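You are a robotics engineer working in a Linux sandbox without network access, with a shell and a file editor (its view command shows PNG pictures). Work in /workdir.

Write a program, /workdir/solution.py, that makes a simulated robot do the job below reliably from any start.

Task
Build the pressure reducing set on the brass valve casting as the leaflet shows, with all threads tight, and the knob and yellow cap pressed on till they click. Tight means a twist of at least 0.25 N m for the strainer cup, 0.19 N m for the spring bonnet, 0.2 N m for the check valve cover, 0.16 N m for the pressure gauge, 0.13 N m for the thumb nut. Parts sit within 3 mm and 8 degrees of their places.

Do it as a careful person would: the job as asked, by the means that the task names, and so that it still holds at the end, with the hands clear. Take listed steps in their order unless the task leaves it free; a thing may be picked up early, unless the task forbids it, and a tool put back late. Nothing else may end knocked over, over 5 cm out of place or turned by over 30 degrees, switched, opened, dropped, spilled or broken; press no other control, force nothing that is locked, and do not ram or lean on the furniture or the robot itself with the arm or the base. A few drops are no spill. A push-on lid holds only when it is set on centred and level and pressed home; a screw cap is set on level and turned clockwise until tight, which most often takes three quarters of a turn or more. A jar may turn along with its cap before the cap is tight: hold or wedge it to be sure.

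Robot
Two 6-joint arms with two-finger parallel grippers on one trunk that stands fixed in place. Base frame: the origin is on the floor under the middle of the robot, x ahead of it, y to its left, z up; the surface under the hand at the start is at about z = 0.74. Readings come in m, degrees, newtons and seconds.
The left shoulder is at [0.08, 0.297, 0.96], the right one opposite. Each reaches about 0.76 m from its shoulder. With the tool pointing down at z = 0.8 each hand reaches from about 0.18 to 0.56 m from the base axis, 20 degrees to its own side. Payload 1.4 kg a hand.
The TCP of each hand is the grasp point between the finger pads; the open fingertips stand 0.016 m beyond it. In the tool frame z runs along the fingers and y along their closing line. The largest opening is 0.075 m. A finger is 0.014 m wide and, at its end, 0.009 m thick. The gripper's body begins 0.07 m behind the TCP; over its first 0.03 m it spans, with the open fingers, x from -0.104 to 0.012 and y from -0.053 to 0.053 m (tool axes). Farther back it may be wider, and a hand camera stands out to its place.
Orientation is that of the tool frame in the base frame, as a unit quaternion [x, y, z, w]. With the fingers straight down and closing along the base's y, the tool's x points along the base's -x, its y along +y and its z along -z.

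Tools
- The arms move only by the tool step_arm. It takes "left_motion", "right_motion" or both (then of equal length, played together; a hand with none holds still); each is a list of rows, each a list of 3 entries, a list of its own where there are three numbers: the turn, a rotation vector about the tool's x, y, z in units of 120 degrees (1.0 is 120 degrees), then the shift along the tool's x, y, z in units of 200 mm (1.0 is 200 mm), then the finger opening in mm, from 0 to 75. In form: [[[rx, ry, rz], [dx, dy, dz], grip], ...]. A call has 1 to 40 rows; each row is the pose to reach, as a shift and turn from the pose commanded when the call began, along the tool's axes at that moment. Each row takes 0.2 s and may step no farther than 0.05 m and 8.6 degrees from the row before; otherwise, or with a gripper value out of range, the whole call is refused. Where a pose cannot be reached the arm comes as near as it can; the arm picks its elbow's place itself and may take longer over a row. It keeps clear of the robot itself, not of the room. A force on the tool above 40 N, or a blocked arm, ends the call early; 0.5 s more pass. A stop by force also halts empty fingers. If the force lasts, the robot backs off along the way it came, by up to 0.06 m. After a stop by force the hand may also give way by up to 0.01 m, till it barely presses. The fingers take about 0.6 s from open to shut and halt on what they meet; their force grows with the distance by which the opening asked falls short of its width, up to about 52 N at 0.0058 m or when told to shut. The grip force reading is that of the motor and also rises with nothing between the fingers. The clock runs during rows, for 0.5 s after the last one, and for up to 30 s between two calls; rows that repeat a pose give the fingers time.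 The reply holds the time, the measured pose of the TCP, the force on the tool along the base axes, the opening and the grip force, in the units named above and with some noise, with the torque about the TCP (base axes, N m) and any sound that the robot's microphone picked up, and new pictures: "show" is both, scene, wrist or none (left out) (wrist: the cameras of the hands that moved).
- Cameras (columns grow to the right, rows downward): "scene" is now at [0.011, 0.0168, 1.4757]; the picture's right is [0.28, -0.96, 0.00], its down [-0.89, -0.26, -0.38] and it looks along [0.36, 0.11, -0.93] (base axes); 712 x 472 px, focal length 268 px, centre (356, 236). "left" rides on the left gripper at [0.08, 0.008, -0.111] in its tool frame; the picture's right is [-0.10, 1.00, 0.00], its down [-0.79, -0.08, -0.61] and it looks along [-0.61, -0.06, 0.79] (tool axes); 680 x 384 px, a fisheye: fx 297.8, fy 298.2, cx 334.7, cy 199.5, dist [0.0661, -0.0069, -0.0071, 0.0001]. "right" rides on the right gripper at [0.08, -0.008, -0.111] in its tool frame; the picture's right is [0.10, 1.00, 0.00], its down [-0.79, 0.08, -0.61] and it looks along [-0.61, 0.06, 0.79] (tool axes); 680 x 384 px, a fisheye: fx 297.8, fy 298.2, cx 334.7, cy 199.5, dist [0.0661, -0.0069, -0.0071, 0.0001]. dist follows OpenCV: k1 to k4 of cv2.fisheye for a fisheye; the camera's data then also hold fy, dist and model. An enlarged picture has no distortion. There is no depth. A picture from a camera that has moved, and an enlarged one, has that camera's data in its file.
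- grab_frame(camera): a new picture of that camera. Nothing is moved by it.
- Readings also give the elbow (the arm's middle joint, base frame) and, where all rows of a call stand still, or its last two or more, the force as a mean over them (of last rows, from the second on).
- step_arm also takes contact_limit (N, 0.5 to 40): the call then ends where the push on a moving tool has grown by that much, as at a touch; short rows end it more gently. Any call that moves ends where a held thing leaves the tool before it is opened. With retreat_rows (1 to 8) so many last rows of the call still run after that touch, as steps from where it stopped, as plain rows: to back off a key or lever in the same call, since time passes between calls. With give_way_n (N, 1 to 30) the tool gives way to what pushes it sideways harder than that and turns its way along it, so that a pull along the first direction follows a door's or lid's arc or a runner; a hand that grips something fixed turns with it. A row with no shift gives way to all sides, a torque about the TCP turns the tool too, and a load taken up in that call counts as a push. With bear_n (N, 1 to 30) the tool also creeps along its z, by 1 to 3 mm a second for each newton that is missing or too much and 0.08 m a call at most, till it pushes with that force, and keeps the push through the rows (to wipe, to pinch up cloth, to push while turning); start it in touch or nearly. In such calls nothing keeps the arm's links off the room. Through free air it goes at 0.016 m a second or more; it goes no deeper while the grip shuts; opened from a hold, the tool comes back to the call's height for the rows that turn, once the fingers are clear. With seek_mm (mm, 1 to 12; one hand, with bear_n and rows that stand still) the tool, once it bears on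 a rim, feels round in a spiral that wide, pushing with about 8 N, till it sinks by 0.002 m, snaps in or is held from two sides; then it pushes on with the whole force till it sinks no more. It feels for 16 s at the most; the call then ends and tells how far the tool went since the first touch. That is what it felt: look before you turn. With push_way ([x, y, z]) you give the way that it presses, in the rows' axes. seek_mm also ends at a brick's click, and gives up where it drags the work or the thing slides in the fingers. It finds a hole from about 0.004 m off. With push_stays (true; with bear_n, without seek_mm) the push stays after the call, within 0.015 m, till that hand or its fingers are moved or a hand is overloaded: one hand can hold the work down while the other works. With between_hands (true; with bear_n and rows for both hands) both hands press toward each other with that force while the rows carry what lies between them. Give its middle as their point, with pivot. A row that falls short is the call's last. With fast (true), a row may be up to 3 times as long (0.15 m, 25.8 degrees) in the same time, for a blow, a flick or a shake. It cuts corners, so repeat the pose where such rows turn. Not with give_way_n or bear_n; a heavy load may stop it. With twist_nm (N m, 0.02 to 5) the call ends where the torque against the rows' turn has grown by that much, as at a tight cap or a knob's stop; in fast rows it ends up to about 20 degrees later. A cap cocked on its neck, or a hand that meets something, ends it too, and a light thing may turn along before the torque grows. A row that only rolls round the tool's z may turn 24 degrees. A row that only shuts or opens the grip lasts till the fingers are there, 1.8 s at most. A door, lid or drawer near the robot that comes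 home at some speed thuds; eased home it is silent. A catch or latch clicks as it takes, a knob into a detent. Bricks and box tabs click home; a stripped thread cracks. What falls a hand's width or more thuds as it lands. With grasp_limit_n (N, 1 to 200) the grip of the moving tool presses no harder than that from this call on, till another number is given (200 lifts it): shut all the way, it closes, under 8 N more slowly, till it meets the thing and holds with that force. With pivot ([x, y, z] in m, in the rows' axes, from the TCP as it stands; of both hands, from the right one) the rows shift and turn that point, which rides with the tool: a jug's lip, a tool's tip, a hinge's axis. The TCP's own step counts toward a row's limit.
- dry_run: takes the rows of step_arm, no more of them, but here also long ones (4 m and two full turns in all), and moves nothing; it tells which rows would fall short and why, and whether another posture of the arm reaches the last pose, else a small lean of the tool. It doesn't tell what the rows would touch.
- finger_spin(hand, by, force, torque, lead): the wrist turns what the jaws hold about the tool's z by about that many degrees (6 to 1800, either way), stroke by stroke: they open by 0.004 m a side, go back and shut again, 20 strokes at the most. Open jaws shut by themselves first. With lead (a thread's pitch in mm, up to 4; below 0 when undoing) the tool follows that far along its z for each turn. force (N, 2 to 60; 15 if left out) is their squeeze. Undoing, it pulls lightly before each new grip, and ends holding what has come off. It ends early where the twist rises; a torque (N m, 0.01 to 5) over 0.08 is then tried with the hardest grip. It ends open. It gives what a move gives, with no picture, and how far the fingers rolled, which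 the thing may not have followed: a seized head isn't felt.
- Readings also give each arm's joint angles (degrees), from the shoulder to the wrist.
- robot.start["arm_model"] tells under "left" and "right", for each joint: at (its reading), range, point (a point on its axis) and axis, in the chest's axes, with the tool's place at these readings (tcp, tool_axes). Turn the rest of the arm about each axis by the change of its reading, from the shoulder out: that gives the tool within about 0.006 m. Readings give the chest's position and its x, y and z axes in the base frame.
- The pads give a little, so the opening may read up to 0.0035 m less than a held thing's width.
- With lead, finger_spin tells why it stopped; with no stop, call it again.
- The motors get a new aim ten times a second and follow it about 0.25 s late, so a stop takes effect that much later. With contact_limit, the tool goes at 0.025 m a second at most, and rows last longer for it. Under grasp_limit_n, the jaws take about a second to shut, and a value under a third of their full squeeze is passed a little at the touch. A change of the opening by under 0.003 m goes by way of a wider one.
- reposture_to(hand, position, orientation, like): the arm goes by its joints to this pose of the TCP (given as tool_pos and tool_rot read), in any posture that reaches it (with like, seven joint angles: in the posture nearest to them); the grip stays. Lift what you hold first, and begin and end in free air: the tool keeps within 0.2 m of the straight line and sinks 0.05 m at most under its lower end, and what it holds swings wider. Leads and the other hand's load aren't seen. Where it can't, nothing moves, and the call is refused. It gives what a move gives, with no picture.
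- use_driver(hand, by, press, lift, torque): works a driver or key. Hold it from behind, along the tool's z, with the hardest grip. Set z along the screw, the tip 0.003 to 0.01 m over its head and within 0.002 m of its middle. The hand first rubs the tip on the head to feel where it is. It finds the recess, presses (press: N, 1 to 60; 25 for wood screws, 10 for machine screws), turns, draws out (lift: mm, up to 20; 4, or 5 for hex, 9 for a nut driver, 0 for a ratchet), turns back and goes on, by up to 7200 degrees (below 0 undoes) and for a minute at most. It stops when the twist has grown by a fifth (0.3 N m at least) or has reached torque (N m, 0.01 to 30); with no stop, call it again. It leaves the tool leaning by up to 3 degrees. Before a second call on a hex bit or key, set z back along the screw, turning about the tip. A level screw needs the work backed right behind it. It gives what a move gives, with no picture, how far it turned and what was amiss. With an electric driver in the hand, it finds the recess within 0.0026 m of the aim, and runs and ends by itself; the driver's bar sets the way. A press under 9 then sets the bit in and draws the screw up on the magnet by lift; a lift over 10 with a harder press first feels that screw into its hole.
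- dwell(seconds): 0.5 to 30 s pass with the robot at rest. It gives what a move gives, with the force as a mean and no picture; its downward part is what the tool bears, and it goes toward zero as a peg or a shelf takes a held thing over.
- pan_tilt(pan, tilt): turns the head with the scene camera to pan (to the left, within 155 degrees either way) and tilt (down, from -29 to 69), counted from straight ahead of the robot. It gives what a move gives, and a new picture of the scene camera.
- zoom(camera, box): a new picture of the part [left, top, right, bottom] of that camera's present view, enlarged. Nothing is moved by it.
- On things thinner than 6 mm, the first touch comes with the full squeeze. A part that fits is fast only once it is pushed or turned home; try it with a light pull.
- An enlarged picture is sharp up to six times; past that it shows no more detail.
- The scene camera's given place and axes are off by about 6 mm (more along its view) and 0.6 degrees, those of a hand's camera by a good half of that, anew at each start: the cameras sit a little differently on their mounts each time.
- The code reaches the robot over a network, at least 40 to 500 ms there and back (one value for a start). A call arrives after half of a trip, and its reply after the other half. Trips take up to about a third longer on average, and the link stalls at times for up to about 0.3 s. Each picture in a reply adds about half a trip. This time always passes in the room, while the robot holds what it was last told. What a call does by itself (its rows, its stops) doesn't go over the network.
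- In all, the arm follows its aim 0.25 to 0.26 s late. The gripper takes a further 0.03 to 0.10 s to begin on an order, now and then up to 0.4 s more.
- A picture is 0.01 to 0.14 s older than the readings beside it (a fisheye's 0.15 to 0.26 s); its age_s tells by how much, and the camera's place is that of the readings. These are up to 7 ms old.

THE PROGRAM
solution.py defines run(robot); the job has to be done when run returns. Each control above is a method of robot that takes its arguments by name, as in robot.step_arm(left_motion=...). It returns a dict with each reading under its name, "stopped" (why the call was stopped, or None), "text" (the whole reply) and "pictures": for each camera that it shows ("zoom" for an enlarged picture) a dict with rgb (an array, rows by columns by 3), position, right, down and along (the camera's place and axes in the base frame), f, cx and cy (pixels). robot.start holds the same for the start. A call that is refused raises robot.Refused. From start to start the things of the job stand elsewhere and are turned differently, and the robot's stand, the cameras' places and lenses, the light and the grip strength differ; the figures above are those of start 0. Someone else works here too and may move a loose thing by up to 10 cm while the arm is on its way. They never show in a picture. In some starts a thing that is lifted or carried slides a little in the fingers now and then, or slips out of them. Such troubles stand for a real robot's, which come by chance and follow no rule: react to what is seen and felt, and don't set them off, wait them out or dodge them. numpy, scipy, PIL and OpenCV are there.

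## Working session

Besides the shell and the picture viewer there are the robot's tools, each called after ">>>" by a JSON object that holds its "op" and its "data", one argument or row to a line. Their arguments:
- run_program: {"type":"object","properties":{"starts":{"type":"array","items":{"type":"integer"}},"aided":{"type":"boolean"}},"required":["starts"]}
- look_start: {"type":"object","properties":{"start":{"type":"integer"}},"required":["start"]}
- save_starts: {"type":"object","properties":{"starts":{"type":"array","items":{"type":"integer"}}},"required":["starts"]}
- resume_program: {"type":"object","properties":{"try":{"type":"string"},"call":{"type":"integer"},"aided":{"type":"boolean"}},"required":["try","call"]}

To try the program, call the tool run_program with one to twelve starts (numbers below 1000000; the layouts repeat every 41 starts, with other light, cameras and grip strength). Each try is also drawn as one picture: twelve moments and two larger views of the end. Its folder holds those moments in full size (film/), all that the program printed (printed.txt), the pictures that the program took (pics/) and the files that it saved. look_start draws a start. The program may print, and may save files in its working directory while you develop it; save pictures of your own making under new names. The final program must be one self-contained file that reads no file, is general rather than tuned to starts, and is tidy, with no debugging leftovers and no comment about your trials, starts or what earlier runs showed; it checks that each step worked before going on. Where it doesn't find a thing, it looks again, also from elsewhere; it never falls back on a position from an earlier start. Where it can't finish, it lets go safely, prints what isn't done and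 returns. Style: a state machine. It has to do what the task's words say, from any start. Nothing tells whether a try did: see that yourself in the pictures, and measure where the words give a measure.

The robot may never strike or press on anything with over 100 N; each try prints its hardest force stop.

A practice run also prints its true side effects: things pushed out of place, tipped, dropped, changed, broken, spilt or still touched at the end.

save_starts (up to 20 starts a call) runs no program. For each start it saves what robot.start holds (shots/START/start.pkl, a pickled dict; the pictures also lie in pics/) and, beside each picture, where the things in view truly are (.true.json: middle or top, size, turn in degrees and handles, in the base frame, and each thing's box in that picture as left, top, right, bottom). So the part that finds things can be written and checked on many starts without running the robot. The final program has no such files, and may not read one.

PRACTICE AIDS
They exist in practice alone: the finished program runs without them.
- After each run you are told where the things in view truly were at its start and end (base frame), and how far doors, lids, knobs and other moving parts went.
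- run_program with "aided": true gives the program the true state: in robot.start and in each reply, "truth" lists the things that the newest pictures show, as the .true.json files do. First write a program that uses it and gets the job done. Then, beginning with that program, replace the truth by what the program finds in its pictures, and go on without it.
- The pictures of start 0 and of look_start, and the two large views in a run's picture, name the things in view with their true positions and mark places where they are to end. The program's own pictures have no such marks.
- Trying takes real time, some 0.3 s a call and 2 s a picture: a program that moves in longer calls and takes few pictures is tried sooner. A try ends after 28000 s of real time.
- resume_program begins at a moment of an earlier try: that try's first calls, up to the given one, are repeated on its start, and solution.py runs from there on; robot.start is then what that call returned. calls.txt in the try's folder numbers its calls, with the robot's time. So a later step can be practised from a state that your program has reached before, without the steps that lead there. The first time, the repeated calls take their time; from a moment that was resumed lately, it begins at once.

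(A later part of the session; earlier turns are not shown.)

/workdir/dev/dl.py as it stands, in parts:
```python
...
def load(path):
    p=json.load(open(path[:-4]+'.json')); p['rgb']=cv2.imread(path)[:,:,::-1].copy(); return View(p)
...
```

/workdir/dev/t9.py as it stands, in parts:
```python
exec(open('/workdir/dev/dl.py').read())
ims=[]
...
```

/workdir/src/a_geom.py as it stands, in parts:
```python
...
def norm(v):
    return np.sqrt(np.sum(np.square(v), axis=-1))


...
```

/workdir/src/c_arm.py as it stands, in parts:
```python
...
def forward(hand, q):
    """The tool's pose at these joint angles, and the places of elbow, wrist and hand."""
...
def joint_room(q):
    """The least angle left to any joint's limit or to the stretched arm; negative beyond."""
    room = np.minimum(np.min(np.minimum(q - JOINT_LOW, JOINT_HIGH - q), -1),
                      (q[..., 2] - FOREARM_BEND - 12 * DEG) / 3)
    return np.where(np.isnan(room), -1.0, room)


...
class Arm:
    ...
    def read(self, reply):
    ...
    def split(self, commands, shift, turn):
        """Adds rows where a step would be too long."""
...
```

```bash
cd /workdir; cat src/e_kit.py src/f_hand.py src/h_rig.py; cat build.py
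```

```text
# ---------------------------------------------------------------- the kit

MAT, WOOD, BRASS, BLACK, WHITE, GREY, STEEL, BLUE, GREEN, YELLOW, ORANGE, RED, CLEAR = range(13)
ALONG_X = rot([0, np.pi / 2, 0])


def ring(inner, outer, height, colour):
    return Lathe([(inner, 0, colour), (outer, 0), (outer, height), (inner, height)])


def coil(height):
    return [(11.7 + 1.5 * np.cos(a), height + 1.5 * np.sin(a), GREEN) for a in np.arange(8) * np.pi / 4]


SHAPES = {
    "cup seal": ring(17.8, 21.2, 4, BLACK),
    "strainer mesh": Lathe([(9, 0, WHITE), (11.7, 0), (11.7, 5, GREY), (11.7, 55, WHITE), (11.7, 60), (9, 60)]),
    "strainer cup": Lathe([(18, 0, BLACK), (21.6, 0), (21.6, 14), (19, 14, CLEAR), (19, 57), (16, 61), (0, 61),
                           (0, 57), (15.5, 57), (15.5, 14, BLACK), (18, 14)]),
    "reducer cartridge": Lathe([(0, 0, BLUE), (11, 0), (11, 16), (6, 16, BRASS), (6, 32), (5, 33), (0, 33)]),
    "diaphragm": Lathe([(6.5, 0, BLACK), (17.7, 0), (17.7, 3.5), (10, 3.5, STEEL), (10, 14), (6.5, 14)]),
    "slip ring": ring(14.3, 17.7, 11, WHITE),
    "coil spring": Lathe(*[coil(h) for h in np.linspace(1.5, 38.5, 7)], smooth=True),
    "spring plate": Lathe([(0, 0, BRASS), (9.5, 0), (9.5, 6), (13.6, 6), (13.6, 9), (6, 9), (6, 18), (5, 19), (0, 19)]),
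    "spring bonnet": Lathe([(22.5, 0, BLACK), (25, 0), (25, 16), (23, 18), (18, 18), (18, 61.5), (16.5, 63),
                            (8, 63, BRASS), (8, 72), (7, 73), (0, 73), (0, 58, BLACK), (14.5, 58), (14.5, 14), (22.5, 14)]),
    "setting knob": Lathe([(8.3, 0, GREEN), (16.7, 0), (16.7, 16), (14.7, 18), (0, 18), (0, 10), (8.3, 10)]),
    "fibre washer": ring(13.2, 16, 4, ORANGE),
    "check valve": Lathe([(0, 0, WHITE), (10, 0), (10, 22), (7, 22, GREY), (7, 36), (0, 36)]),
    "check valve cover": Lathe([(13.5, 0, BRASS), (16.2, 0), (16.2, 12), (15.2, 13), (10.5, 13), (10.5, 21), (12.2, 21),
                                (12.2, 27), (0, 27), (0, 23), (8, 23), (8, 10), (13.5, 10)]),
    "pressure gauge": Lathe([(0, 0, BRASS), (6.6, 0), (6.6, 14), (10, 14), (10, 22, BLACK), (20, 22), (20, 41),
                             (18.3, 42, WHITE), (0, 42)]),
    "test point cap": Lathe([(5.2, 0, YELLOW), (8.1, 0), (8.1, 16), (7, 17), (0, 17), (0, 11), (5.2, 11)]),
    "thumb nut": Lathe([(3, 0, BRASS), (6, 0), (6, 5), (9.5, 5), (9.5, 14), (3, 14)]),
    "stop lever": Group(Block((-8.6, -8.6, 0), (-4.8, 8.6, 8), STEEL), Block((4.8, -8.6, 0), (8.6, 8.6, 8), STEEL),
                        Block((-4.8, -8.6, 0), (4.8, -4.8, 8), STEEL), Block((-4.8, 4.8, 0), (4.8, 8.6, 8), STEEL),
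                        Block((8.6, -8, 4), (24, 8, 8), STEEL), Block((24, -8.6, 2.5), (56.5, 8.6, 12), RED)),
}

PORTS = {"stem": -113, "strainer": -57, "reducer": 3, "check": 57, "test": 88, "gauge": 122}


def port(name, *profile):
    return Lathe([(0, 20, BRASS), (profile[0][0], 20), *profile]), (PORTS[name] * MM, 0, 0)


CASTING = Group(
    port("stem", (10, 47), (3, 47), (3, 64.5), (1.9, 65.6), (0, 65.6)),
    port("strainer", (21.9, 42.3), (17.4, 42.3), (17.4, 54.5), (16.5, 55.5), (13.8, 55.5), (12.4, 54.2), (12.4, 41), (0, 41)),
    port("reducer", (24, 53.8), (21.4, 53.8), (21.4, 64.3), (20.6, 65.2), (19.2, 65.2), (18.4, 64.2), (18.4, 54.5),
         (12.6, 54.5), (11.6, 53.2), (11.6, 38), (0, 38)),
    port("check", (16.3, 50.3), (12.9, 50.3), (12.9, 60.7), (12.1, 61.5), (11.4, 61.5), (10.3, 60.4), (10.3, 48), (0, 48)),
    port("test", (8.4, 45.1), (4.6, 45.1), (4.6, 54.2), (3.6, 55.4), (0, 55.4)),
    port("gauge", (10.4, 51.5), (8.1, 51.5), (6.8, 50.4), (6.8, 40), (0, 40)),
    (Lathe([(0, 0, BRASS), (13.3, 0), (13.3, 13), (17.3, 13), (17.3, 312), (13.3, 312), (13.3, 325), (0, 325)]),
     (-0.1615, 0, 0.021), ALONG_X),
    *[(Lathe([(0, 0, BRASS), (21, 0), (21, 10), (0, 10)]), (s * MM, 0, 0.021), ALONG_X) for s in (-148, 141)],
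    *[Block((s - 10.3, -36, 0), (s + 10.3, 36, 6), BRASS) for s in (-57, 97)],
    Block((-117.4, -4.4, 47), (-108.6, 4.4, 55), BRASS), Block((-147.5, -4.5, 38), (-140.5, 4.5, 49.5), BRASS))


# ---------------------------------------------------------------- the gripper

FINGERTIP = 16.5 * MM
FINGER_OUTLINE = np.array([[(5.4, 6.5, -3.2), (5.4, 3.3, 14.8)], [(5.4, 0, 14.8), (-5.0, 0, 14.8)],
                           [(-5.0, 0, 14.8), (-23.2, 0.5, -3.2)]]) * MM


def finger(side):
    """One finger in the tool frame, with its pad on the plane y = 0."""
    levels = [(15.5, -5.2, 3.4), (-5, -25, 7), (-36, -56, 22), (-50, -92, 28), (-62, -92, 28)]
    return Group(*[Hull([(x, side * y, z) for z, back, thick in pair for x in (5.6, back) for y in (0, thick)])
                   for pair in zip(levels, levels[1:])])


FINGERS = {side: finger(side) for side in (-1, 1)}


def fingers_at(p, R, width):
    """The fingers' pieces for a tool pose and an opening in mm."""
    return [Solid(piece.shape, p + R[:, 1] * side * width * MM / 2, R)
            for side, group in FINGERS.items() for piece in group.pieces]


def find_mount(view, width):
    """The camera's true place in the tool frame, from a picture of the open fingers in that frame."""
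    share = np.linspace(0.12, 0.88, 14)[:, None]
    line = np.concatenate([a + share * (b - a) for a, b in FINGER_OUTLINE]) + [0, width * MM / 2, 0]
    along = np.repeat(unit(FINGER_OUTLINE[:, 1] - FINGER_OUTLINE[:, 0]), len(share), 0)
    image, pixels = tone(view, 2.0), []
    shifts = np.stack(np.meshgrid(*[np.arange(-70, 71, 2)] * 2), -1).reshape(-1, 1, 2)
    for mirror in ([1, 1, 1], [1, -1, 1]):
        guess = view.project(line * mirror)
        normals = 2 * unit(view.project((line + 1e-4 * along) * mirror) - guess)[:, ::-1] * [1, -1]
        contrast = norm(sample(image, guess + shifts + normals) - sample(image, guess + shifts - normals))
        pixels.append(guess + shifts[np.minimum(contrast, 1.2).mean(1).argmax()])
    points, tangents = (np.r_[v, v * [1, -1, 1]] for v in (line, along))
    p = gauss_newton(lambda p: (view.posed(p, view.R).project(points) - np.concatenate(pixels)).ravel(),
                     view.p, np.full(3, 1e-5))[0]
    p, met, _ = fit_edges(lambda _: [(lambda p: (view.posed(p, view.R), points), tangents, None)],
                          p, [4 * MM] * 3, np.array([1, 0.6, 0.4]) * MM)
    return p if met > 0.6 and norm(p - view.p) < 14 * MM else None


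# ---------------------------------------------------------------- cameras and arms together

def tool_down(yaw):
    return rot_z(yaw) @ DOWN


class Rig:
    """The robot with its cameras, calibrated against the bench."""

    def __init__(self, robot):
        self.robot = robot
        self.arms = {hand: Arm(robot, hand) for hand in SIDE}
        self.rise, self.tilt = 0.0, np.eye(3)
        self.overview = self.board = self.mat = None

    def park(self, hand):
        self.arms[hand].play_path([inverse(hand, np.array([0.1, 0.6 * SIDE[hand], 1.0]),
                                           tool_down(60 * DEG * SIDE[hand]))], fast=True)

    def head_zoom(self, point):
        centre = self.overview.project(point)
        half = self.overview.size / 12
        centre = np.clip(centre, half, self.overview.size - half)
        reply = self.robot.zoom(camera="scene", box=np.r_[centre - half, centre + half].tolist())
        view = View(reply["pictures"]["zoom"])
        return view.posed(view.p + UP * self.rise, self.tilt @ view.R)

    def survey(self):
        for hand in SIDE:
            self.park(hand)
        self.overview = View(self.robot.pan_tilt(pan=0, tilt=62)["pictures"]["scene"])
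        tiles = [self.head_zoom(np.array([x, y, 0.76])) for x in (0.25, 0.43, 0.62)
                 for y in (0.40, 0.14, -0.12, -0.38)]
        self.board, self.rise, self.tilt = fit_board(tiles)
        tiles = [v.posed(v.p + UP * self.rise, self.tilt @ v.R) for v in tiles]
        self.mat = MatMap(tiles)
        return tiles

    def hand_view(self, hand, searches=(5, 3)):
        """A wide picture from a hand, which also refines what is known of that hand's pose."""
        arm = self.arms[hand]
        raw = View(self.robot.grab_frame(camera=hand)["pictures"][hand])
        guess = arm.place_camera(raw)
        located = self.mat.locate(guess, searches)
        if located:
            arm.learn(guess, *located)
        return arm.place_camera(raw), bool(located)

    def hand_zoom(self, hand, point, half):
        """An enlarged picture round a point."""
        arm = self.arms[hand]
        p, R = arm.pose
        wide = arm.camera.posed(p + R @ arm.mount_p, R @ arm.mount_R)
        size = np.clip(half * wide.scale(point), 57, 190)
        centre = np.clip(wide.project(point), size, wide.size - size)
        reply = self.robot.zoom(camera=hand, box=np.r_[centre - size, centre + size].tolist())
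        return arm.place_camera(View(reply["pictures"]["zoom"]))

    def find_fingers(self, hand):
        arm = self.arms[hand]
        p, R = arm.pose
        view = self.hand_zoom(hand, p + R[:, 2] * 5 * MM, 0.062)
        mount = find_mount(view.posed(arm.mount_p, R.T @ view.R), arm.width)
        if mount is not None:
            arm.mount_p = mount
        return mount is not None

    def calibrate(self, hand):
        arm, side, found, fingers = self.arms[hand], SIDE[hand], 0, False
        for x, y, z, yaw, pitch in ((0.38, 0.40, 0.96, 0, 0), (0.36, 0.36, 0.95, 70, 0),
                                    (0.38, 0.30, 0.95, -70, 0), (0.44, 0.30, 0.96, 0, -25),
                                    (0.33, 0.08, 0.95, -40, 0)):
            R = rot_z(yaw * side * DEG) @ rot([0, pitch * DEG, 0]) @ DOWN
            arm.play_path([arm.solve(np.array([x, y * side, z]), R)], fast=True)
            fingers = fingers or self.find_fingers(hand)
            found += self.hand_view(hand, (36, 8, 3) if found < 3 else (14, 5, 3))[1]
        return found, fingers
"""build.py [dev files...]: src/* (+ dev additions) -> solution.py"""
import glob,sys
parts=sorted(glob.glob('/workdir/src/[a-z]_*.py'))+sys.argv[1:]
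open('/workdir/solution.py','w').write(''.join(open(f).read() for f in parts))
compile(open('/workdir/solution.py').read(),'solution.py','exec')
```

```bash
cd /workdir; cat dev/h.py dev/x_asm.py dev/x_r.py dev/dl.py dev/m4.py dev/m5.py dev/x_dry.py; ls runs
```

```text
# ---- dev harness
import pickle, time, sys, io, os
np.set_printoptions(precision=2,suppress=True,linewidth=220)
class Counted:
    def __init__(self,robot,n=0): self.__dict__.update(r=robot,n=n,start=robot.start,Refused=robot.Refused,last=robot.start,t=robot.start.get('t',0),truth={})
    def __getattr__(self,k):
        f=getattr(self.r,k)
        def g(**kw):
            self.n+=1; rep=f(**kw); self.last=rep; self.t=rep.get('t',self.t)
            for o in rep.get('truth') or []: self.truth[o['name']]=o
            return rep
        return g
class _P(pickle.Pickler):
    def persistent_id(self,o):
        if isinstance(o,Counted): return 'robot'
        if isinstance(o,type) and globals().get(o.__name__) is o: return 'class:'+o.__name__
        if 'KINDS' in globals():
            for k,v in KINDS.items():
                if o is v: return 'kind:'+k
class _U(pickle.Unpickler):
    def persistent_load(self,k): return self.robot if k=='robot' else (KINDS[k[5:]] if k.startswith('kind:') else globals()[k[6:]])
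    def find_class(self,m,n):
        return globals()[n] if n in globals() and isinstance(globals()[n],type) else super().find_class(m,n)
def stash(robot,obj,tag=''):
    with open(f'st_{robot.n}.pkl','wb') as f: _P(f).dump(obj)
    print(f'[stash {robot.n} t={robot.t:.0f} {tag}]')
def unstash(robot,folder,n):
    with open(f'/workdir/runs/{folder}/st_{n}.pkl','rb') as f:
        u=_U(f); u.robot=robot; robot.n=n; return u.load()
def keep(name,v):
    cv2.imwrite(name+'.png',v.rgb[:,:,::-1])
    import json
    json.dump(dict(position=v.p.tolist(),right=v.R[:,0].tolist(),down=v.R[:,1].tolist(),along=v.R[:,2].tolist(),f=v.f[0],fy=v.f[1],cx=v.centre[0],cy=v.centre[1],**({} if v.dist is None else dict(dist=v.dist.tolist(),model='fisheye'))),open(name+'.json','w'))
K={ # port, seat, mouth, release, tip, width
'cup seal':('strainer',42.3,55.5,45,0.3,42.4),'strainer mesh':('strainer',41,55.5,41,38,23.4),'strainer cup':('strainer',46,55.5,46,36,38),
'reducer cartridge':('reducer',38,54.5,42,20,12),'diaphragm':('reducer',54.5,71,61,5,20),'slip ring':('reducer',58,65.2,61,4.5,35.4),
'coil spring':('reducer',58,69,58,22,26.4),'spring plate':('reducer',92,98,92,9.8,12),'spring bonnet':('reducer',54,65.2,54,40,36),
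'setting knob':('reducer',117,127,117,3,33.4),'fibre washer':('check',50.3,61.5,53,0.3,32),'check valve':('check',48,61.5,48,23,14),
'check valve cover':('check',54,61.5,54,3,32.4),'pressure gauge':('gauge',40,51.5,40,24,40),'test point cap':('test',45.1,55.4,45.1,4,16.2),
'stop lever':('stem',47,65.6,47,2,17.2),'thumb nut':('stem',55,65.6,55,4,19)}
class W: pass
def top_of(s): return s.skin(4*MM)[0][:,2].max()
def travel(w,arm,p,R,below=0.0,grip=None):
    p0,R0=arm.pose; d=unit(at_height(p-p0,0)); L=norm((p-p0)[:2]); z=0.78
    for s in [w.casting]+list(w.parts.values()):
        m=s.middle; t=np.clip((m-p0)@d,0,L)
        if norm((p0+t*d-m)[:2])<s.size+0.07: z=max(z,top_of(s))
    z+=FINGERTIP+below+0.025; path=[]
    def add(X,RR):
        for k in range(8):
            try: path.append(arm.solve(X-k*0.015*unit(at_height(X-base_of(arm.hand),0)),RR)); return
            except Trouble: pass
    if p0[2]<z-0.01:
        for h in np.linspace(p0[2],z,4)[1:]: add(at_height(p0,h),R0)
    add(at_height(p,max(z,p[2])),R)
    arm.play_path(path,fast=True,grip=grip)
    if z>p[2]+0.002: arm.move(p,R)
def pick(w,hand,name,yaw,force=20):
    rig=w.rig; arm=rig.arms[hand]; so=w.parts[name]; tip,width=K[name][4:6]; R=tool_down(yaw)
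    def grasp(so):
        x=30*MM if name=='stop lever' else 0
        return so.at([x,0,tip*MM])+UP*FINGERTIP+(UP*0.001 if tip<1 and so.p[2]<0.757 else 0)
    travel(w,arm,at_height(grasp(so),top_of(so)+FINGERTIP+0.03),R,grip=min(75,width+24))
    _,ok=rig.hand_view(hand); v=rig.hand_zoom(hand,so.middle,so.size+0.012)
    new,share=refine(so,[v],[.004,.004,.0002],[0,0,0.05*(name=='stop lever')],[5,3,2,1,.6],fingers_at(*arm.pose,arm.width))
    keep(f'pick_{hand}_{name}'.replace(' ','_'),v); G=grasp(new)
    arm.move(at_height(G,max(G[2]+0.008,top_of(so)+FINGERTIP-0.008)),R); arm.move(G+UP*0.003,R,step=0.01); arm.settle(G+UP*0.0005,R,0.9*MM,3); e=(arm.pose[0]-G)*1000
    arm.send([arm.q+arm.lag],[0],grasp_limit_n=force); w0=arm.width
    del w.parts[name]; held=new.relative(*arm.pose)
    arm.move(G+UP*0.03,R,step=0.015)
    print(f'pick {hand} {name} mat {ok} moved',(new.p-so.p)*1000,f'share {share:.2f} err',e,'width',w0,arm.width,'gf',arm.reply[hand+'_grasp_force'])
    return held
def look_held(w,hand,name,held,v=None):
    arm=w.rig.arms[hand]; p,R=arm.pose; so=held.carried(p,R)
    if v is None: v=w.rig.hand_zoom(hand,so.middle,so.size+0.008)
    held=Solid(held.shape,held.p-[0,held.at([30*MM*(name=='stop lever'),0,K[name][4]*MM+.004])[1],0],held.R)
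    new,share=refine(held.carried(p,R),[v],[.002,.0004,.002],[0.02,0.06,0.02*(name=='stop lever')],[3,2,1,.6,.4],fingers_at(p,R,arm.width),R)
    keep(f'held_{hand}_{name}'.replace(' ','_'),v); h=new.relative(p,R); w.log.append((f'held_{hand}_{name}'.replace(' ','_'),name,new.p,new.R,p,R,arm.width))
    print(f'  held {name}',h.p*1000,'was',held.p*1000,'axis',h.axis/DEG,f'share {share:.2f}'); return h
def put(w,hand,name,held,X,yaw):
    arm=w.rig.arms[hand]; R=tool_down(yaw); G=X-R@held.p
    travel(w,arm,G+UP*0.03,R,below=max(0,held.p[2]-FINGERTIP)); w.rig.hand_view(hand); held=look_held(w,hand,name,held); G=X-R@held.p
    arm.move(G+UP*0.006,R); r=arm.move(G-UP*0.006,R,step=0.004,contact_limit=5); arm.lag=np.zeros(6); e=(arm.pose[0]-G)*1000
    so=held.carried(*arm.pose); arm.send([arm.q],[min(75,K[name][5]+14)])
    w.parts[name]=Solid(so.shape,at_height(so.p,X[2]),rot_between(so.axis,UP)@so.R)
    arm.move(at_height(G,top_of(w.parts[name])+FINGERTIP+0.015),R,step=0.015); print('  put',e,bool(r['stopped']))
def relay(w,name,yaw=0):
    held=pick(w,'left',name,yaw); put(w,'left',name,held,np.array([0.28,-0.03,TABLE_Z]),yaw if name=='stop lever' else -30*DEG)
    travel(w,w.rig.arms['left'],np.array([0.3,0.3,0.92]),tool_down(0))
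def port_at(w,name,z): return w.casting.at([PORTS[K[name][0]]*MM,0,z*MM])
def align(w,name,held,yaw,above=0):
    rig=w.rig; arm=rig.arms['right']; R=tool_down(yaw); mouth=K[name][2]; z=max(mouth,above)
    travel(w,arm,port_at(w,name,z+14)-R@held.p,R,below=max(0,held.p[2]-FINGERTIP)); rig.hand_view('right'); held=look_held(w,'right',name,held)
    p,Rn=arm.pose; v=rig.hand_zoom('right',port_at(w,name,mouth),0.07); keep('port_'+name.replace(' ','_'),v)
    others=fingers_at(p,Rn,arm.width)+[held.carried(p,Rn)]+[w.parts[n] for n in w.done]
    new,share=refine(w.casting,[v],[.003,.003,.0002],[0,0,.01],[3,2,1,.6,.4],others); old=port_at(w,name,mouth)
    for n in w.done: w.parts[n]=w.parts[n].relative(w.casting.p,w.casting.R).carried(new.p,new.R)
    w.casting=new; R=rot_between(R@held.axis,UP)@R
    G=lambda z:port_at(w,name,z)-R@held.p
    arm.move(G(z+7),R); arm.settle(G(z+3),R,0.6*MM,4)
    print('  port moved',(port_at(w,name,mouth)-old)*1000,f'share {share:.2f} settle',(arm.pose[0]-G(z+3))*1000)
    return held,R,G
def state(w,name,held,tag,r=None):
    arm=w.rig.arms['right']; so=held.carried(*arm.pose); d=(so.p-port_at(w,name,0))*1000
    print(f'  {tag}',d,'tilt',so.axis[:2]/DEG,'F',arm.force,'Tz',arm.torque[2],'w',arm.width,(r['stopped'] or '')[:60] if r else '')
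def tail(r): print('   >>',r['text'].split('head pan')[-1].split('\n',1)[-1][:500].replace('\n',' | '))
def report(w,robot,name):
    arm=w.rig.arms['right']; v=w.rig.hand_zoom('right',port_at(w,name,K[name][1]+10),0.04); keep('done_'+name.replace(' ','_'),v)
    t=robot.truth.get(name); c=robot.truth.get('valve casting')
    if t and c: print('  TRUE',(np.array(t['centre'])-c['centre']-PORTS[K[name][0]]*MM*heading(86.3*DEG))[:2]*1000,(np.array(t['foot_top_z'])-.74)*1000,'tilt',t['tilt'],'yaw',t['yaw'],'casting',c['centre'],c['yaw'])
def leave(w,robot,name,held,z=None):
    arm=w.rig.arms['right']; arm.send([arm.q+arm.lag],[min(75,K[name][5]+8)]); p,R=arm.pose; arm.relax()
    so=held.carried(p,R); w.parts[name]=Solid(so.shape,port_at(w,name,z or K[name][1]),rot_between(so.axis,UP)@so.R); w.done.append(name)
    arm.move(p+UP*0.05,R,step=0.012); report(w,robot,name)
def insert(w,robot,name,yaw,above=0,pickyaw=0,force=20,release=True):
    held=pick(w,'right',name,pickyaw,force); arm=w.rig.arms['right']; held,R,G=align(w,name,held,yaw,above)
    if above: arm.move(G(K[name][2]+7),R,step=0.006,contact_limit=8); arm.settle(G(K[name][2]+3),R,0.6*MM,3); state(w,name,held,'lower')
    r=arm.move(G(K[name][3]-1),R,step=0.003,contact_limit=6); state(w,name,held,'down',r)
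    if r['stopped']: arm.lag=np.zeros(6)
    if r['stopped'] and (held.carried(*arm.pose).p[2]-.74)*1000>K[name][2]-2.5 and release:
        r=arm.send([arm.q]*3,bear_n=4,seek_mm=3); state(w,name,held,'seek',r); tail(r); arm.lag=np.zeros(6)
    if release: leave(w,robot,name,held)
    return held
def setup(robot):
    rig,T,off,tiles=unstash(robot,'012_start1',38); w=W(); w.rig=rig; w.done=[]; w.log=[]
    w.parts={n:Solid(SHAPES[n],at_height(np.array(o['centre'])+off,o['foot_top_z'][0])) for n,o in T.items() if n in SHAPES}
    w.parts['stop lever']=Solid(SHAPES['stop lever'],w.parts['stop lever'].p-[0,.024,0],rot_z(90*DEG))
    w.parts['pressure gauge']=Solid(SHAPES['pressure gauge'],np.array([.353,-.078,.74])+off); w.parts['thumb nut']=Solid(SHAPES['thumb nut'],np.array([.561,-.086,.74])+off)
    c=Solid(CASTING,at_height(np.array(T['valve casting']['centre'])+off,.74),rot_z(86*DEG))
    w.casting,share=refine(c,tiles,[.003,.003,1e-4],[0,0,.02],[3,2,1,.6]); print('casting',(w.casting.p-c.p)*1000,share)
    return w
def run(robot):
    robot=Counted(robot); w=setup(robot); Rr=w.rig.arms['right']
    away=lambda:travel(w,Rr,np.array([0.36,-0.3,0.92]),tool_down(0))
    away()
    for n in ('cup seal','strainer mesh'):
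        relay(w,n); insert(w,robot,n,0); stash(robot,w,n)
    relay(w,'strainer cup',-20*DEG); held=insert(w,robot,'strainer cup',-40*DEG,above=103,release=False); stash(robot,(w,held),'cup on')
    r=robot.finger_spin(hand='right',by=720,force=15,torque=0.3,lead=1.5); Rr.read(r); Rr.lag=np.zeros(6); tail(r); state(w,'strainer cup',held,'spun',r); report(w,robot,'strainer cup')
"""dev loader: executes the src modules into one namespace"""
import glob, json, pickle, os, sys, time
os.environ.setdefault('OMP_NUM_THREADS','1'); os.environ.setdefault('OPENBLAS_NUM_THREADS','1')
for _f in sorted(glob.glob('/workdir/src/[a-y]_*.py')):
    exec(compile(open(_f).read(),_f,'exec'))
np.set_printoptions(precision=2,suppress=True,linewidth=200)
def load(path):
    p=json.load(open(path[:-4]+'.json')); p['rgb']=cv2.imread(path)[:,:,::-1].copy(); return View(p)
def survey_dir(s):
    return '/workdir/runs/005_start1' if s==1 else (f'/workdir/runs/006_start{s}' if 2<=s<=9 else f'/workdir/runs/007_start{s}')
def tiles(s): return [load(f) for f in sorted(glob.glob(survey_dir(s)+'/pics/*zoom.png'))[:12]]
def truth(s): return {o['name']:o for o in json.load(open(f'/workdir/shots/{s}/pics/000_scene.true.json'))['things']}
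def save(name,im): cv2.imwrite('/workdir/tmp/'+name+'.png',np.ascontiguousarray(np.clip(im,0,255).astype(np.uint8)[...,::-1] if im.ndim==3 else np.clip(im,0,255).astype(np.uint8)))
def crop(view,centre,half,size=300,pts=None,label=None):
    c=view.project(np.array(centre)); k=size/(2*half*view.scale(np.array(centre)))
    M=np.array([[k,0,size/2-k*c[0]],[0,k,size/2-k*c[1]]]); im=cv2.warpAffine(view.rgb,M,(size,size),flags=cv2.INTER_CUBIC)
    if pts is not None:
        for u in (view.project(pts)-c)*k+size/2: cv2.circle(im,(int(u[0]*16),int(u[1]*16)),10,(255,0,255),-1,cv2.LINE_AA,4)
    if label: cv2.putText(im,label,(2,12),0,0.4,(255,255,0),1)
    return im
def sheet(ims,cols):
    ims=list(ims)+[ims[0]*0]*(-len(ims)%cols); return np.vstack([np.hstack(ims[i:i+cols]) for i in range(0,len(ims),cols)])
def best_tile(T,X): return max(T,key=lambda v:np.min(np.minimum(v.project(np.array(X)),v.size-v.project(np.array(X)))))
def plot(series,w=330,h=250,title=''):
    im=np.full((h,w,3),255,np.uint8); A=np.concatenate([np.c_[x,y] for x,y in series]); lo,hi=A.min(0),A.max(0); hi=hi+1e-9
    f=lambda x,y:np.c_[30+(np.asarray(x)-lo[0])/(hi[0]-lo[0])*(w-40),h-20-(np.asarray(y)-lo[1])/(hi[1]-lo[1])*(h-40)].astype(np.int32)
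    cv2.polylines(im,[f([lo[0],hi[0]],[0,0]),f([0,0],[lo[1],hi[1]])],False,(200,200,200))
    for k,(x,y) in enumerate(series):
        c=[(200,0,0),(0,0,220),(0,150,0),(200,0,200),(0,150,150),(0,0,0)][k%6]; cv2.polylines(im,[f(x,y)],False,c,1,cv2.LINE_AA)
        for u in f(x,y): cv2.circle(im,tuple(map(int,u)),2,c,-1)
    for t,u in ((f'{hi[1]:.2f} {title}',(2,12)),(f'{lo[1]:.2f}',(2,h-22)),(f'{lo[0]:.2f}',(25,h-5)),(f'{hi[0]:.2f}',(w-45,h-5))): cv2.putText(im,t,u,0,0.4,(0,0,0),1)
    return im
exec(open('/workdir/dev/m1.py').read().split("if __name__")[0])
T=truth(1); ims=[]
for n,X in S['T'].items():
    if n.startswith('cast') or n=='stop lever': continue
    v=V(n.replace(' ','_')+'0'); z0=T[n]['foot_top_z'][0] if n in T else 0.74
    k={'gauge':'pressure gauge','nut':'thumb nut'}.get(n,n)
    if n=='gauge': X=X+[-.008,0.001,0]
    if n=='nut': X=X+[.011,0.002,0]
    t=time.time(); so,share=refine(Solid(SHAPES[k],at_height(X,z0)),[v],[.005,.005,.0003],0,[4,3,2,1,.6,.4]); 
    print(k,(so.p-at_height(X,z0))*1000,round(share,2),round(time.time()-t,2))
    ims.append(crop(v,so.middle,so.size*1.0,480,so.edges(v.p,1.0*MM)[0],k))
save('fit',sheet(ims,4))
exec(open('/workdir/dev/m1.py').read().split("if __name__")[0])
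def fit_profile(loop, obs, free, sig_pose, reaches=(1.5,1,.6,.4,.3), sig=0.7, others=()):
    """obs: list of (views, Solid); per-obs pose params + shared corner params. free: list of (list of (corner,dim))"""
    base=np.array([c[:2] for c in loop],float); n=len(free)
    def lathe(x):
        b=base.copy()
        for k,f in enumerate(free):
            for c,d in f: b[c,d]+=x[k]/MM
        return Lathe([tuple(q)+tuple(c[2:]) for q,c in zip(b,loop)]),b
    def model(x):
        sh,b=lathe(x); E=[]
        for i,(views,so) in enumerate(obs):
            def pose(x,i=i,so=so): y=x[n+6*i:n+6*i+6]; return so.p+y[:3],rot(y[3:])@so.R
            now=Solid(sh,*pose(x))
            for v in views:
                P,T=now.edges(v.p,0.9*MM,others); L=now.local(P); rh=np.c_[norm(L[:,:2]),L[:,2]]/MM; ang=np.arctan2(L[:,1],L[:,0])
                a,c=b,np.roll(b,-1,0); t=np.clip(((rh[:,None]-a)*(c-a)).sum(-1)/(((c-a)**2).sum(-1)+1e-9),0,1); k=norm(rh[:,None]-a-t[...,None]*(c-a)).argmin(1); t=t[np.arange(len(k)),k][:,None]
                def place(x,v=v,k=k,t=t,ang=ang,pose=pose):
                    bb=base.copy()
                    for m,f in enumerate(free):
                        for c,d in f: bb[c,d]+=x[m]/MM
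                    p,R=pose(x); return v,p+Lathe.swept((bb[k]*(1-t)+np.roll(bb,-1,0)[k]*t)*MM,ang)@R.T
                E.append((place,T,None))
        return E
    x,share,sd=fit_edges(model,np.zeros(n+6*len(obs)),np.r_[[sig*MM]*n,np.tile(sig_pose,len(obs))],np.array(reaches)*MM)
    sh,b=lathe(x); return b,[Solid(sh,so.p+x[n+6*i:n+6*i+3],rot(x[n+6*i+3:n+6*i+6])@so.R) for i,(v,so) in enumerate(obs)],share
def tied(loop,skip=()):
    """corners that share a radius or a height move together"""
    out=[]
    for d in (0,1):
        g=[]
        for k,c in enumerate(loop):
            if (d==0 and c[0]==0) or (d==1 and c[1] in skip): continue
            if g and g[-1][-1]==(k-1,d) and loop[k-1][d]==c[d]: g[-1].append((k,d))
            else: g.append([(k,d)])
        out+=g
    return out
if __name__=='__main__':
    u=heading(86*DEG); o=at_height(S['T']['cast2']-0.01*u,0.74); views=[V(f'cast{i}{j}') for i in range(5) for j in range(2)]
    body=Solid(Lathe([(0,-150,BRASS),(17.3,-150),(17.3,150),(0,150)]),o+UP*.021,rot_z(86*DEG)@ALONG_X); body.shape.MARGIN=0.16
    ims=[];C=[]
    for n,(s,loop) in PORTS.items():
        so=Solid(Lathe(loop),o+u*s*MM); vs=[v for v in views if v.shows(v.project(so.at([0,0,.05])),110)]
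        so,_=refine(so,vs,[.004,.004,.0001],0,[3,2,1,.6],[body])
        b,(so,),share=fit_profile(loop,[(vs,so)],tied(loop,(25,30)),[.002,.002,1e-6,1e-6,1e-6,1e-6],others=[body])
        C.append(so.p); print(n,len(vs),round(share,2),(so.p-o)@rot_z(86*DEG)*1000,[tuple(np.round(q,1).tolist()) for q in b])
        ims+=[crop(v,so.at([0,0,.05]),.032,440,so.edges(v.p,1.0*MM,[body])[0],n) for v in vs[:2]]
    save('fit',sheet(ims,4))
def run(robot):
    robot=Counted(robot); L=[]; rng=np.random.default_rng(0); shown=0
    for hand in ('left','right'):
        arm=Arm(robot,hand); s=SIDE[hand]; other='left' if hand=='right' else 'right'
        Arm(robot,other).play_path([inverse(other,np.array([0.1,-0.6*s,1.0]),tool_down(-60*DEG*s))],fast=True) if hand=='left' else a0.play_path([inverse(other,np.array([0.1,-0.6*s,1.0]),tool_down(-60*DEG*s))],fast=True)
        if hand=='right': arm=Arm(robot,hand); arm.read(robot.last); arm.lag=np.zeros(6)
        arm.play_path([inverse(hand,np.array([0.36,0.25*s,0.95]),tool_down(0))],fast=True); a0=arm
        p0,R0,_=forward(hand,arm.q+arm.lag); n=0
        while n<220:
            p=np.array([rng.uniform(.1,.36),s*rng.uniform(-.1,.55),rng.uniform(.76,.95)]); R=rot_z(rng.uniform(-3.2,3.2))@rot([0,rng.choice([0,0,rng.uniform(-.8,.8)]),0])@DOWN
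            q=inverse(hand,p,R)
            if joint_room(q)<(-8*DEG if n%4==0 else 1*DEG): continue
            n+=1; rows=[]
            for k in range(1,7):
                pp,RR,_=forward(hand,arm.q+(q-arm.q)*k/6); rows.append([(rotvec(R0.T@RR)/(120*DEG)).tolist(),(R0.T@(pp-p0)/0.2).tolist(),75])
            try: r=robot.dry_run(**{hand+'_motion':rows})
            except Exception as e: r={'text':'REFUSED '+str(e)}
            L.append((hand,p,R,q,r['text']))
            if n<5 and hand=='left': print(list(r),r['text'][:500])
    pickle.dump(L,open('L.pkl','wb')); print(robot.n,robot.t)
002_start1
003_start1
004_start0
004_start13
005_start1
006_start2
006_start3
006_start4
006_start5
006_start6
006_start7
006_start8
006_start9
007_start0
007_start10
007_start11
007_start12
007_start13
007_start14
007_start15
007_start16
007_start17
007_start18
007_start19
008_start1
009_start1
009_start2
010_start1
010_start2
011_start1
011_start3
012_start1
013_start1
013_start4
014_start1
015_start1
```

View /workdir/start0/pics/000_scene.png

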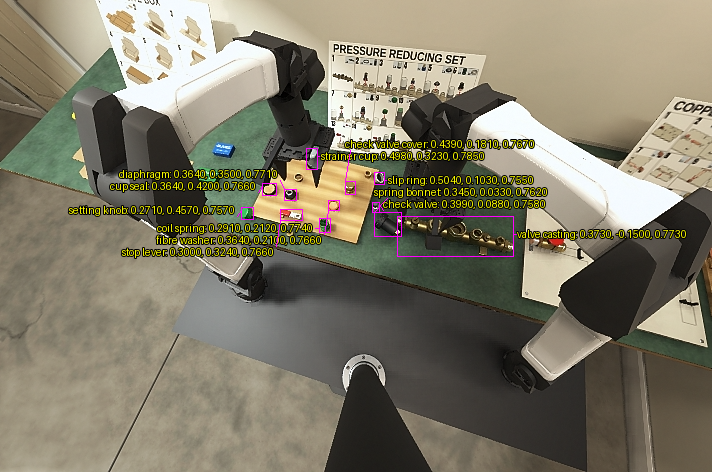

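```bash
cd /workdir; cat > dev/t10.py <<'EOF'
exec(open('/workdir/dev/dl.py').read())
import re,collections
L=pickle.load(open('/workdir/runs/015_start1/L.pkl','rb'))
C=collections.Counter()
for h,p,R,q,t in L:
    k=re.sub(r'[-0-9.]+','#',t)[:260]; C[k]+=1
for k,v in C.most_common(12): print(v,repr(k))
EOF
python3 dev/t10.py
```

```text
297 'every row is in reach'
30 "left hand would fall short: row # (row #: the arm would meet the robot's body; short by # m and # degrees; no clear posture reaches the last pose from here; it does with the tool turned by [#, #, #] degrees about the base axes)"
29 "left hand would fall short: row #, # (row #: the arm would meet the robot's body; short by # m and # degrees; no clear posture reaches the last pose from here)"
23 "right hand would fall short: row #, # (row #: the arm would meet the robot's body; short by # m and # degrees; no clear posture reaches the last pose from here)"
20 "right hand would fall short: row # (row #: the arm would meet the robot's body; short by # m and # degrees; no clear posture reaches the last pose from here)"
17 "right hand would fall short: row # (row #: the arm would meet the robot's body; short by # m and # degrees; no clear posture reaches the last pose from here; it does with the tool turned by [#, #, #] degrees about the base axes)"
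12 "left hand would fall short: row # (row #: the arm would meet the robot's body; short by # m and # degrees; no clear posture reaches the last pose from here)"
5 'right hand would fall short: row # (row #: joint # at its end (# is at the shoulder); short by # m and # degrees; another posture of the arm reaches the last pose)'
2 "left hand would fall short: row #, #, # (row #: the arm would meet the robot's body; short by # m and # degrees; no clear posture reaches the last pose from here)"
2 "right hand would fall short: row #, #, # (row #: the arm would meet the robot's body; short by # m and # degrees; no clear posture reaches the last pose from here)"
1 'left hand would fall short: row # (row #: joint # at its end (# is at the shoulder); short by # m and # degrees; no clear posture reaches the last pose from here)'
1 'left hand would fall short: row # (row #: joint # at its end (# is at the shoulder); short by # m and # degrees; another posture of the arm reaches the last pose)'
```

```bash
cd /workdir; cat >> dev/t10.py <<'EOF'
from scipy.optimize import minimize
D=[]
for h,p,R,q,t in L:
    if joint_room(q)<0: continue
    _,_,(el,wr,ce)=forward(h,q); D.append((p,R,el,wr,ce,'body' in t,h,t))
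y=np.array([d[5] for d in D]); print(len(y),y.sum())
# tool-fixed spheres + wrist + centre
def pts(d):
    p,R,el,wr,ce=d[:5]
    loc=np.array([[0,0,0],[.08,0,-.111],[-.08,0,-.075],[-.044,0,-.12],[0,.04,-.075],[0,-.04,-.075],[-.08,.04,-.075],[-.08,-.04,-.075]])
    return np.r_[p+loc@R.T,[wr,ce,(el+wr)/2]]
P=np.array([pts(d) for d in D])
names='tcp cam back motor s s b b wr ce fore'.split()
for k,n in enumerate(names):
    print(n,'x range ok',np.percentile(P[~y,k,0],[0,2,10]).round(3),'bad',np.percentile(P[y,k,0],[50,90,100]).round(3))
def clear(x):
    cx,cz,hx,hz=x[:4]; r=np.r_[x[4:8],x[8],x[8],x[9],x[9],x[10:13]]
    b=np.abs(P[:,:,[0,2]]-[cx,cz])-[hx,hz]; d=norm(np.maximum(b,0))+np.minimum(b.max(-1),0)
    return (d-r).min(1)
best=None
for s in range(12):
    rng=np.random.default_rng(s); x0=np.r_[0.05,0.92,0.05,0.04,[0.04]*9]+rng.normal(0,.015,13)
    f=lambda x:np.logaddexp(0,np.where(y,1,-1)*clear(x)/0.004).sum()+((x-x0)**2).sum()*200
    r=minimize(f,x0,method='Powell')
    if best is None or r.fun<best.fun: best=r
x=best.x; c=clear(x); print(best.fun,x*1000,'errors',((c<0)!=y).sum(),'worst',(c[y].max(),c[~y].min()))
for d,cc in zip(D,c):
    if (cc<0)!=d[5]: print(d[6],d[0].round(3),d[1][:,0].round(2),round(cc*1000),d[5],d[7][20:110])
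EOF
python3 dev/t10.py | tail -50; python3 -c "
import pickle
s=pickle.load(open('/workdir/shots/1/start.pkl','rb')); print(s.keys()); print(s['arm_model'])"
```

```text
left [0.14 0.08 0.9 ] [-0.73 -0.34  0.6 ] -5 False h
left [0.18 0.5  0.85] [ 0.82 -0.57  0.  ] -13 False h
left [0.1  0.37 0.89] [-0.54 -0.84  0.  ] 6 True  short: row 5, 6 (row 5: the arm would meet the robot's body; short by 0.024 m and 5.0 deg
left [0.15 0.06 0.9 ] [-0.99 -0.17  0.  ] -5 False h
left [ 0.26 -0.09  0.78] [0.56 0.83 0.  ] 20 True  short: row 6 (row 6: the arm would meet the robot's body; short by 0.017 m and 4.0 degree
left [0.23 0.48 0.83] [ 0.58 -0.82  0.  ] -2 False h
left [0.18 0.18 0.87] [-0.6   0.8  -0.07] 2 True  short: row 6 (row 6: the arm would meet the robot's body; short by 0.019 m and 5.0 degree
left [0.17 0.36 0.86] [-0.9   0.36  0.25] 3 True  short: row 6 (row 6: the arm would meet the robot's body; short by 0.019 m and 2.0 degree
left [0.25 0.23 0.88] [0.82 0.38 0.42] -15 False h
left [0.11 0.53 0.86] [-0.02 -1.    0.05] -7 False h
left [0.2  0.07 0.82] [-0.93 -0.38  0.  ] -9 False h
left [0.17 0.51 0.78] [ 0.15 -0.99  0.  ] -4 False h
left [ 0.2  -0.03  0.86] [-0.66  0.73  0.17] 6 True  short: row 6 (row 6: the arm would meet the robot's body; short by 0.005 m and 1.0 degree
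left [0.15 0.53 0.82] [ 0.48 -0.88  0.  ] -31 False h
left [0.19 0.27 0.94] [ 0.24 -0.97  0.  ] 43 True  short: row 6 (row 6: the arm would meet the robot's body; short by 0.005 m and 3.0 degree
left [ 0.17 -0.07  0.87] [-0.88  0.47  0.  ] 5 True  short: row 6 (row 6: the arm would meet the robot's body; short by 0.023 m and 1.0 degree
left [0.21 0.18 0.86] [-0.4  -0.92  0.  ] 1 True  short: row 6 (row 6: the arm would meet the robot's body; short by 0.004 m and 1.0 degree
left [0.12 0.01 0.91] [-0.48 -0.58  0.66] -4 False h
left [0.22 0.53 0.87] [-0.66  0.45 -0.61] -10 False h
left [0.14 0.09 0.95] [0.83 0.21 0.52] 31 True  short: row 6 (row 6: the arm would meet the robot's body; short by 0.006 m and 4.0 degree
left [ 0.27 -0.1   0.91] [ 0.84 -0.16  0.52] 0 False  short: row 6 (row 6: joint 6 at its end (1 is at the shoulder); short by 0.03 m and 103.0
left [0.16 0.49 0.91] [-0.95  0.33  0.  ] -5 False h
left [0.18 0.29 0.8 ] [-0.89  0.24 -0.4 ] 2 True  short: row 4, 5, 6 (row 4: the arm would meet the robot's body; short by 0.014 m and 2.0 
left [0.17 0.26 0.91] [0.04 1.   0.  ] 5 True  short: row 6 (row 6: the arm would meet the robot's body; short by 0.008 m and 4.0 degree
left [0.2  0.35 0.79] [ 0.52 -0.81 -0.27] 3 True  short: row 6 (row 6: the arm would meet the robot's body; short by 0.035 m and 16.0 degre
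right [ 0.12 -0.54  0.78] [-1.    0.05  0.  ] -4 False h
right [ 0.11 -0.54  0.82] [-0.97  0.25  0.07] -22 False h
right [ 0.15 -0.    0.88] [-0.42 -0.69 -0.59] 0 False h
right [ 0.13 -0.49  0.76] [-0.58  0.82  0.  ] -24 False h
right [ 0.24 -0.37  0.77] [ 0.48  0.83 -0.28] 22 True l short: row 6 (row 6: the arm would meet the robot's body; short by 0.015 m and 7.0 degre
right [ 0.19 -0.01  0.87] [-0.71  0.71  0.  ] 6 True l short: row 6 (row 6: the arm would meet the robot's body; short by 0.007 m and 1.0 degre
right [ 0.15 -0.17  0.9 ] [-0.98  0.02 -0.22] -7 False h
right [ 0.24 -0.18  0.81] [ 0.8 -0.6  0. ] 4 True l short: row 6 (row 6: the arm would meet the robot's body; short by 0.017 m and 11.0 degr
right [0.25 0.01 0.77] [ 0.57 -0.82  0.  ] 4 True l short: row 6 (row 6: the arm would meet the robot's body; short by 0.027 m and 9.0 degre
right [ 0.21 -0.4   0.88] [-0.31  0.73 -0.61] -5 False h
right [ 0.19 -0.19  0.85] [-0.95 -0.31  0.  ] -5 False h
right [ 0.1  -0.18  0.93] [-0.14 -0.96 -0.23] 13 True l short: row 6 (row 6: the arm would meet the robot's body; short by 0.018 m and 6.0 degre
right [ 0.13 -0.42  0.91] [0.52 0.58 0.63] -7 False h
right [ 0.12 -0.52  0.8 ] [-0.37  0.93  0.  ] -2 False h
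right [ 0.16 -0.17  0.91] [ 0.72 -0.7   0.  ] -1 False h
right [ 0.19 -0.53  0.78] [-0.9  0.3 -0.3] 0 False h
right [ 0.22 -0.04  0.86] [-0.73 -0.52 -0.45] -6 False h
right [ 0.14 -0.47  0.79] [-0.78 -0.5  -0.37] 2 True l short: row 5, 6 (row 5: the arm would meet the robot's body; short by 0.02 m and 3.0 deg
right [ 0.16 -0.39  0.88] [-0.91  0.41  0.  ] 10 True l short: row 6 (row 6: the arm would meet the robot's body; short by 0.009 m and 1.0 degre
right [ 0.25 -0.09  0.81] [ 0.1  -0.7   0.71] -22 False h
right [ 0.17 -0.53  0.84] [-0.94 -0.33  0.  ] -21 False h
right [ 0.13 -0.08  0.93] [ 0.71 -0.25  0.66] 6 True l short: row 6 (row 6: the arm would meet the robot's body; short by 0.027 m and 18.0 degr
right [ 0.22 -0.37  0.77] [-0.19 -0.94 -0.29] 5 True l short: row 6 (row 6: the arm would meet the robot's body; short by 0.015 m and 5.0 degre
right [ 0.19 -0.04  0.85] [-0.84  0.55 -0.01] -10 False h
right [ 0.16 -0.47  0.84] [-0.45  0.89  0.  ] -30 False h
dict_keys(['stopped', 'text', 't', 'left_tool_pos', 'left_tool_rot', 'left_contact_force', 'left_torque', 'left_grip_width', 'left_grasp_force', 'left_joint angles', 'left_elbow', 'right_tool_pos', 'right_tool_rot', 'right_contact_force', 'right_torque', 'right_grip_width', 'right_grasp_force', 'right_joint angles', 'right_elbow', 'chest position', 'chest axes', 'head pan, tilt', 'pictures', 'arm_model'])
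{'left': {'at': [-36.99, 4.36, 0.0, 94.18, 80.76, 90.53, -36.78], 'range': [[-148.0, 173.0], [-88.0, 118.0], [0.0, 0.0], [2.0, 175.0], [-88.0, 88.0], [2.0, 178.0], [-118.0, 118.0]], 'point': [[0.06, 0.3, -0.0409], [0.076, 0.312, 0.0], [0.076, 0.312, 0.0], [0.092, 0.3241, 0.2632], [0.2927, 0.4752, 0.2862], [0.3249, 0.4995, 0.2127], [0.2935, 0.4763, 0.1769]], 'axis': [[0.0, 0.0, -1.0], [-0.6016, 0.7988, 0.0], [0.0, 0.0, 0.0], [-0.6016, 0.7988, 0.0], [-0.6016, 0.7988, 0.0], [0.7987, 0.6016, 0.0122], [-0.0041, -0.0147, 0.9999]], 'slides': [False, False, False, False, False, False, False], 'tcp': [0.2501, 0.4781, 0.0457], 'tool_axes': [[-1.0, -0.0036, -0.0042], [-0.0037, 0.9999, 0.0147], [0.0041, 0.0147, -0.9999]]}, 'right': {'at': [43.51, 15.41, 0.0, 88.0, 76.27, 90.32, 43.27], 'range': [[-148.0, 173.0], [-88.0, 118.0], [0.0, 0.0], [2.0, 175.0], [-88.0, 88.0], [2.0, 178.0], [-118.0, 118.0]], 'point': [[0.06, -0.3, -0.0409], [0.0745, -0.2862, 0.0], [0.0745, -0.2862, 0.0], [0.1254, -0.2379, 0.2545], [0.3083, -0.0643, 0.256], [0.3373, -0.0368, 0.1823], [0.3089, -0.064, 0.1467]], 'axis': [[0.0, 0.0, 1.0], [-0.6884, 0.7253, 0.0], [0.0, 0.0, 0.0], [-0.6884, 0.7253, 0.0], [-0.6884, 0.7253, 0.0], [-0.7253, -0.6884, -0.0056], [0.008, -0.0003, -1.0]], 'slides': [False, False, False, False, False, False, False], 'tcp': [0.266, -0.0642, 0.0154], 'tool_axes': [[-1.0, -0.0041, -0.008], [-0.0041, 1.0, -0.0003], [0.008, -0.0003, -1.0]]}}
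```

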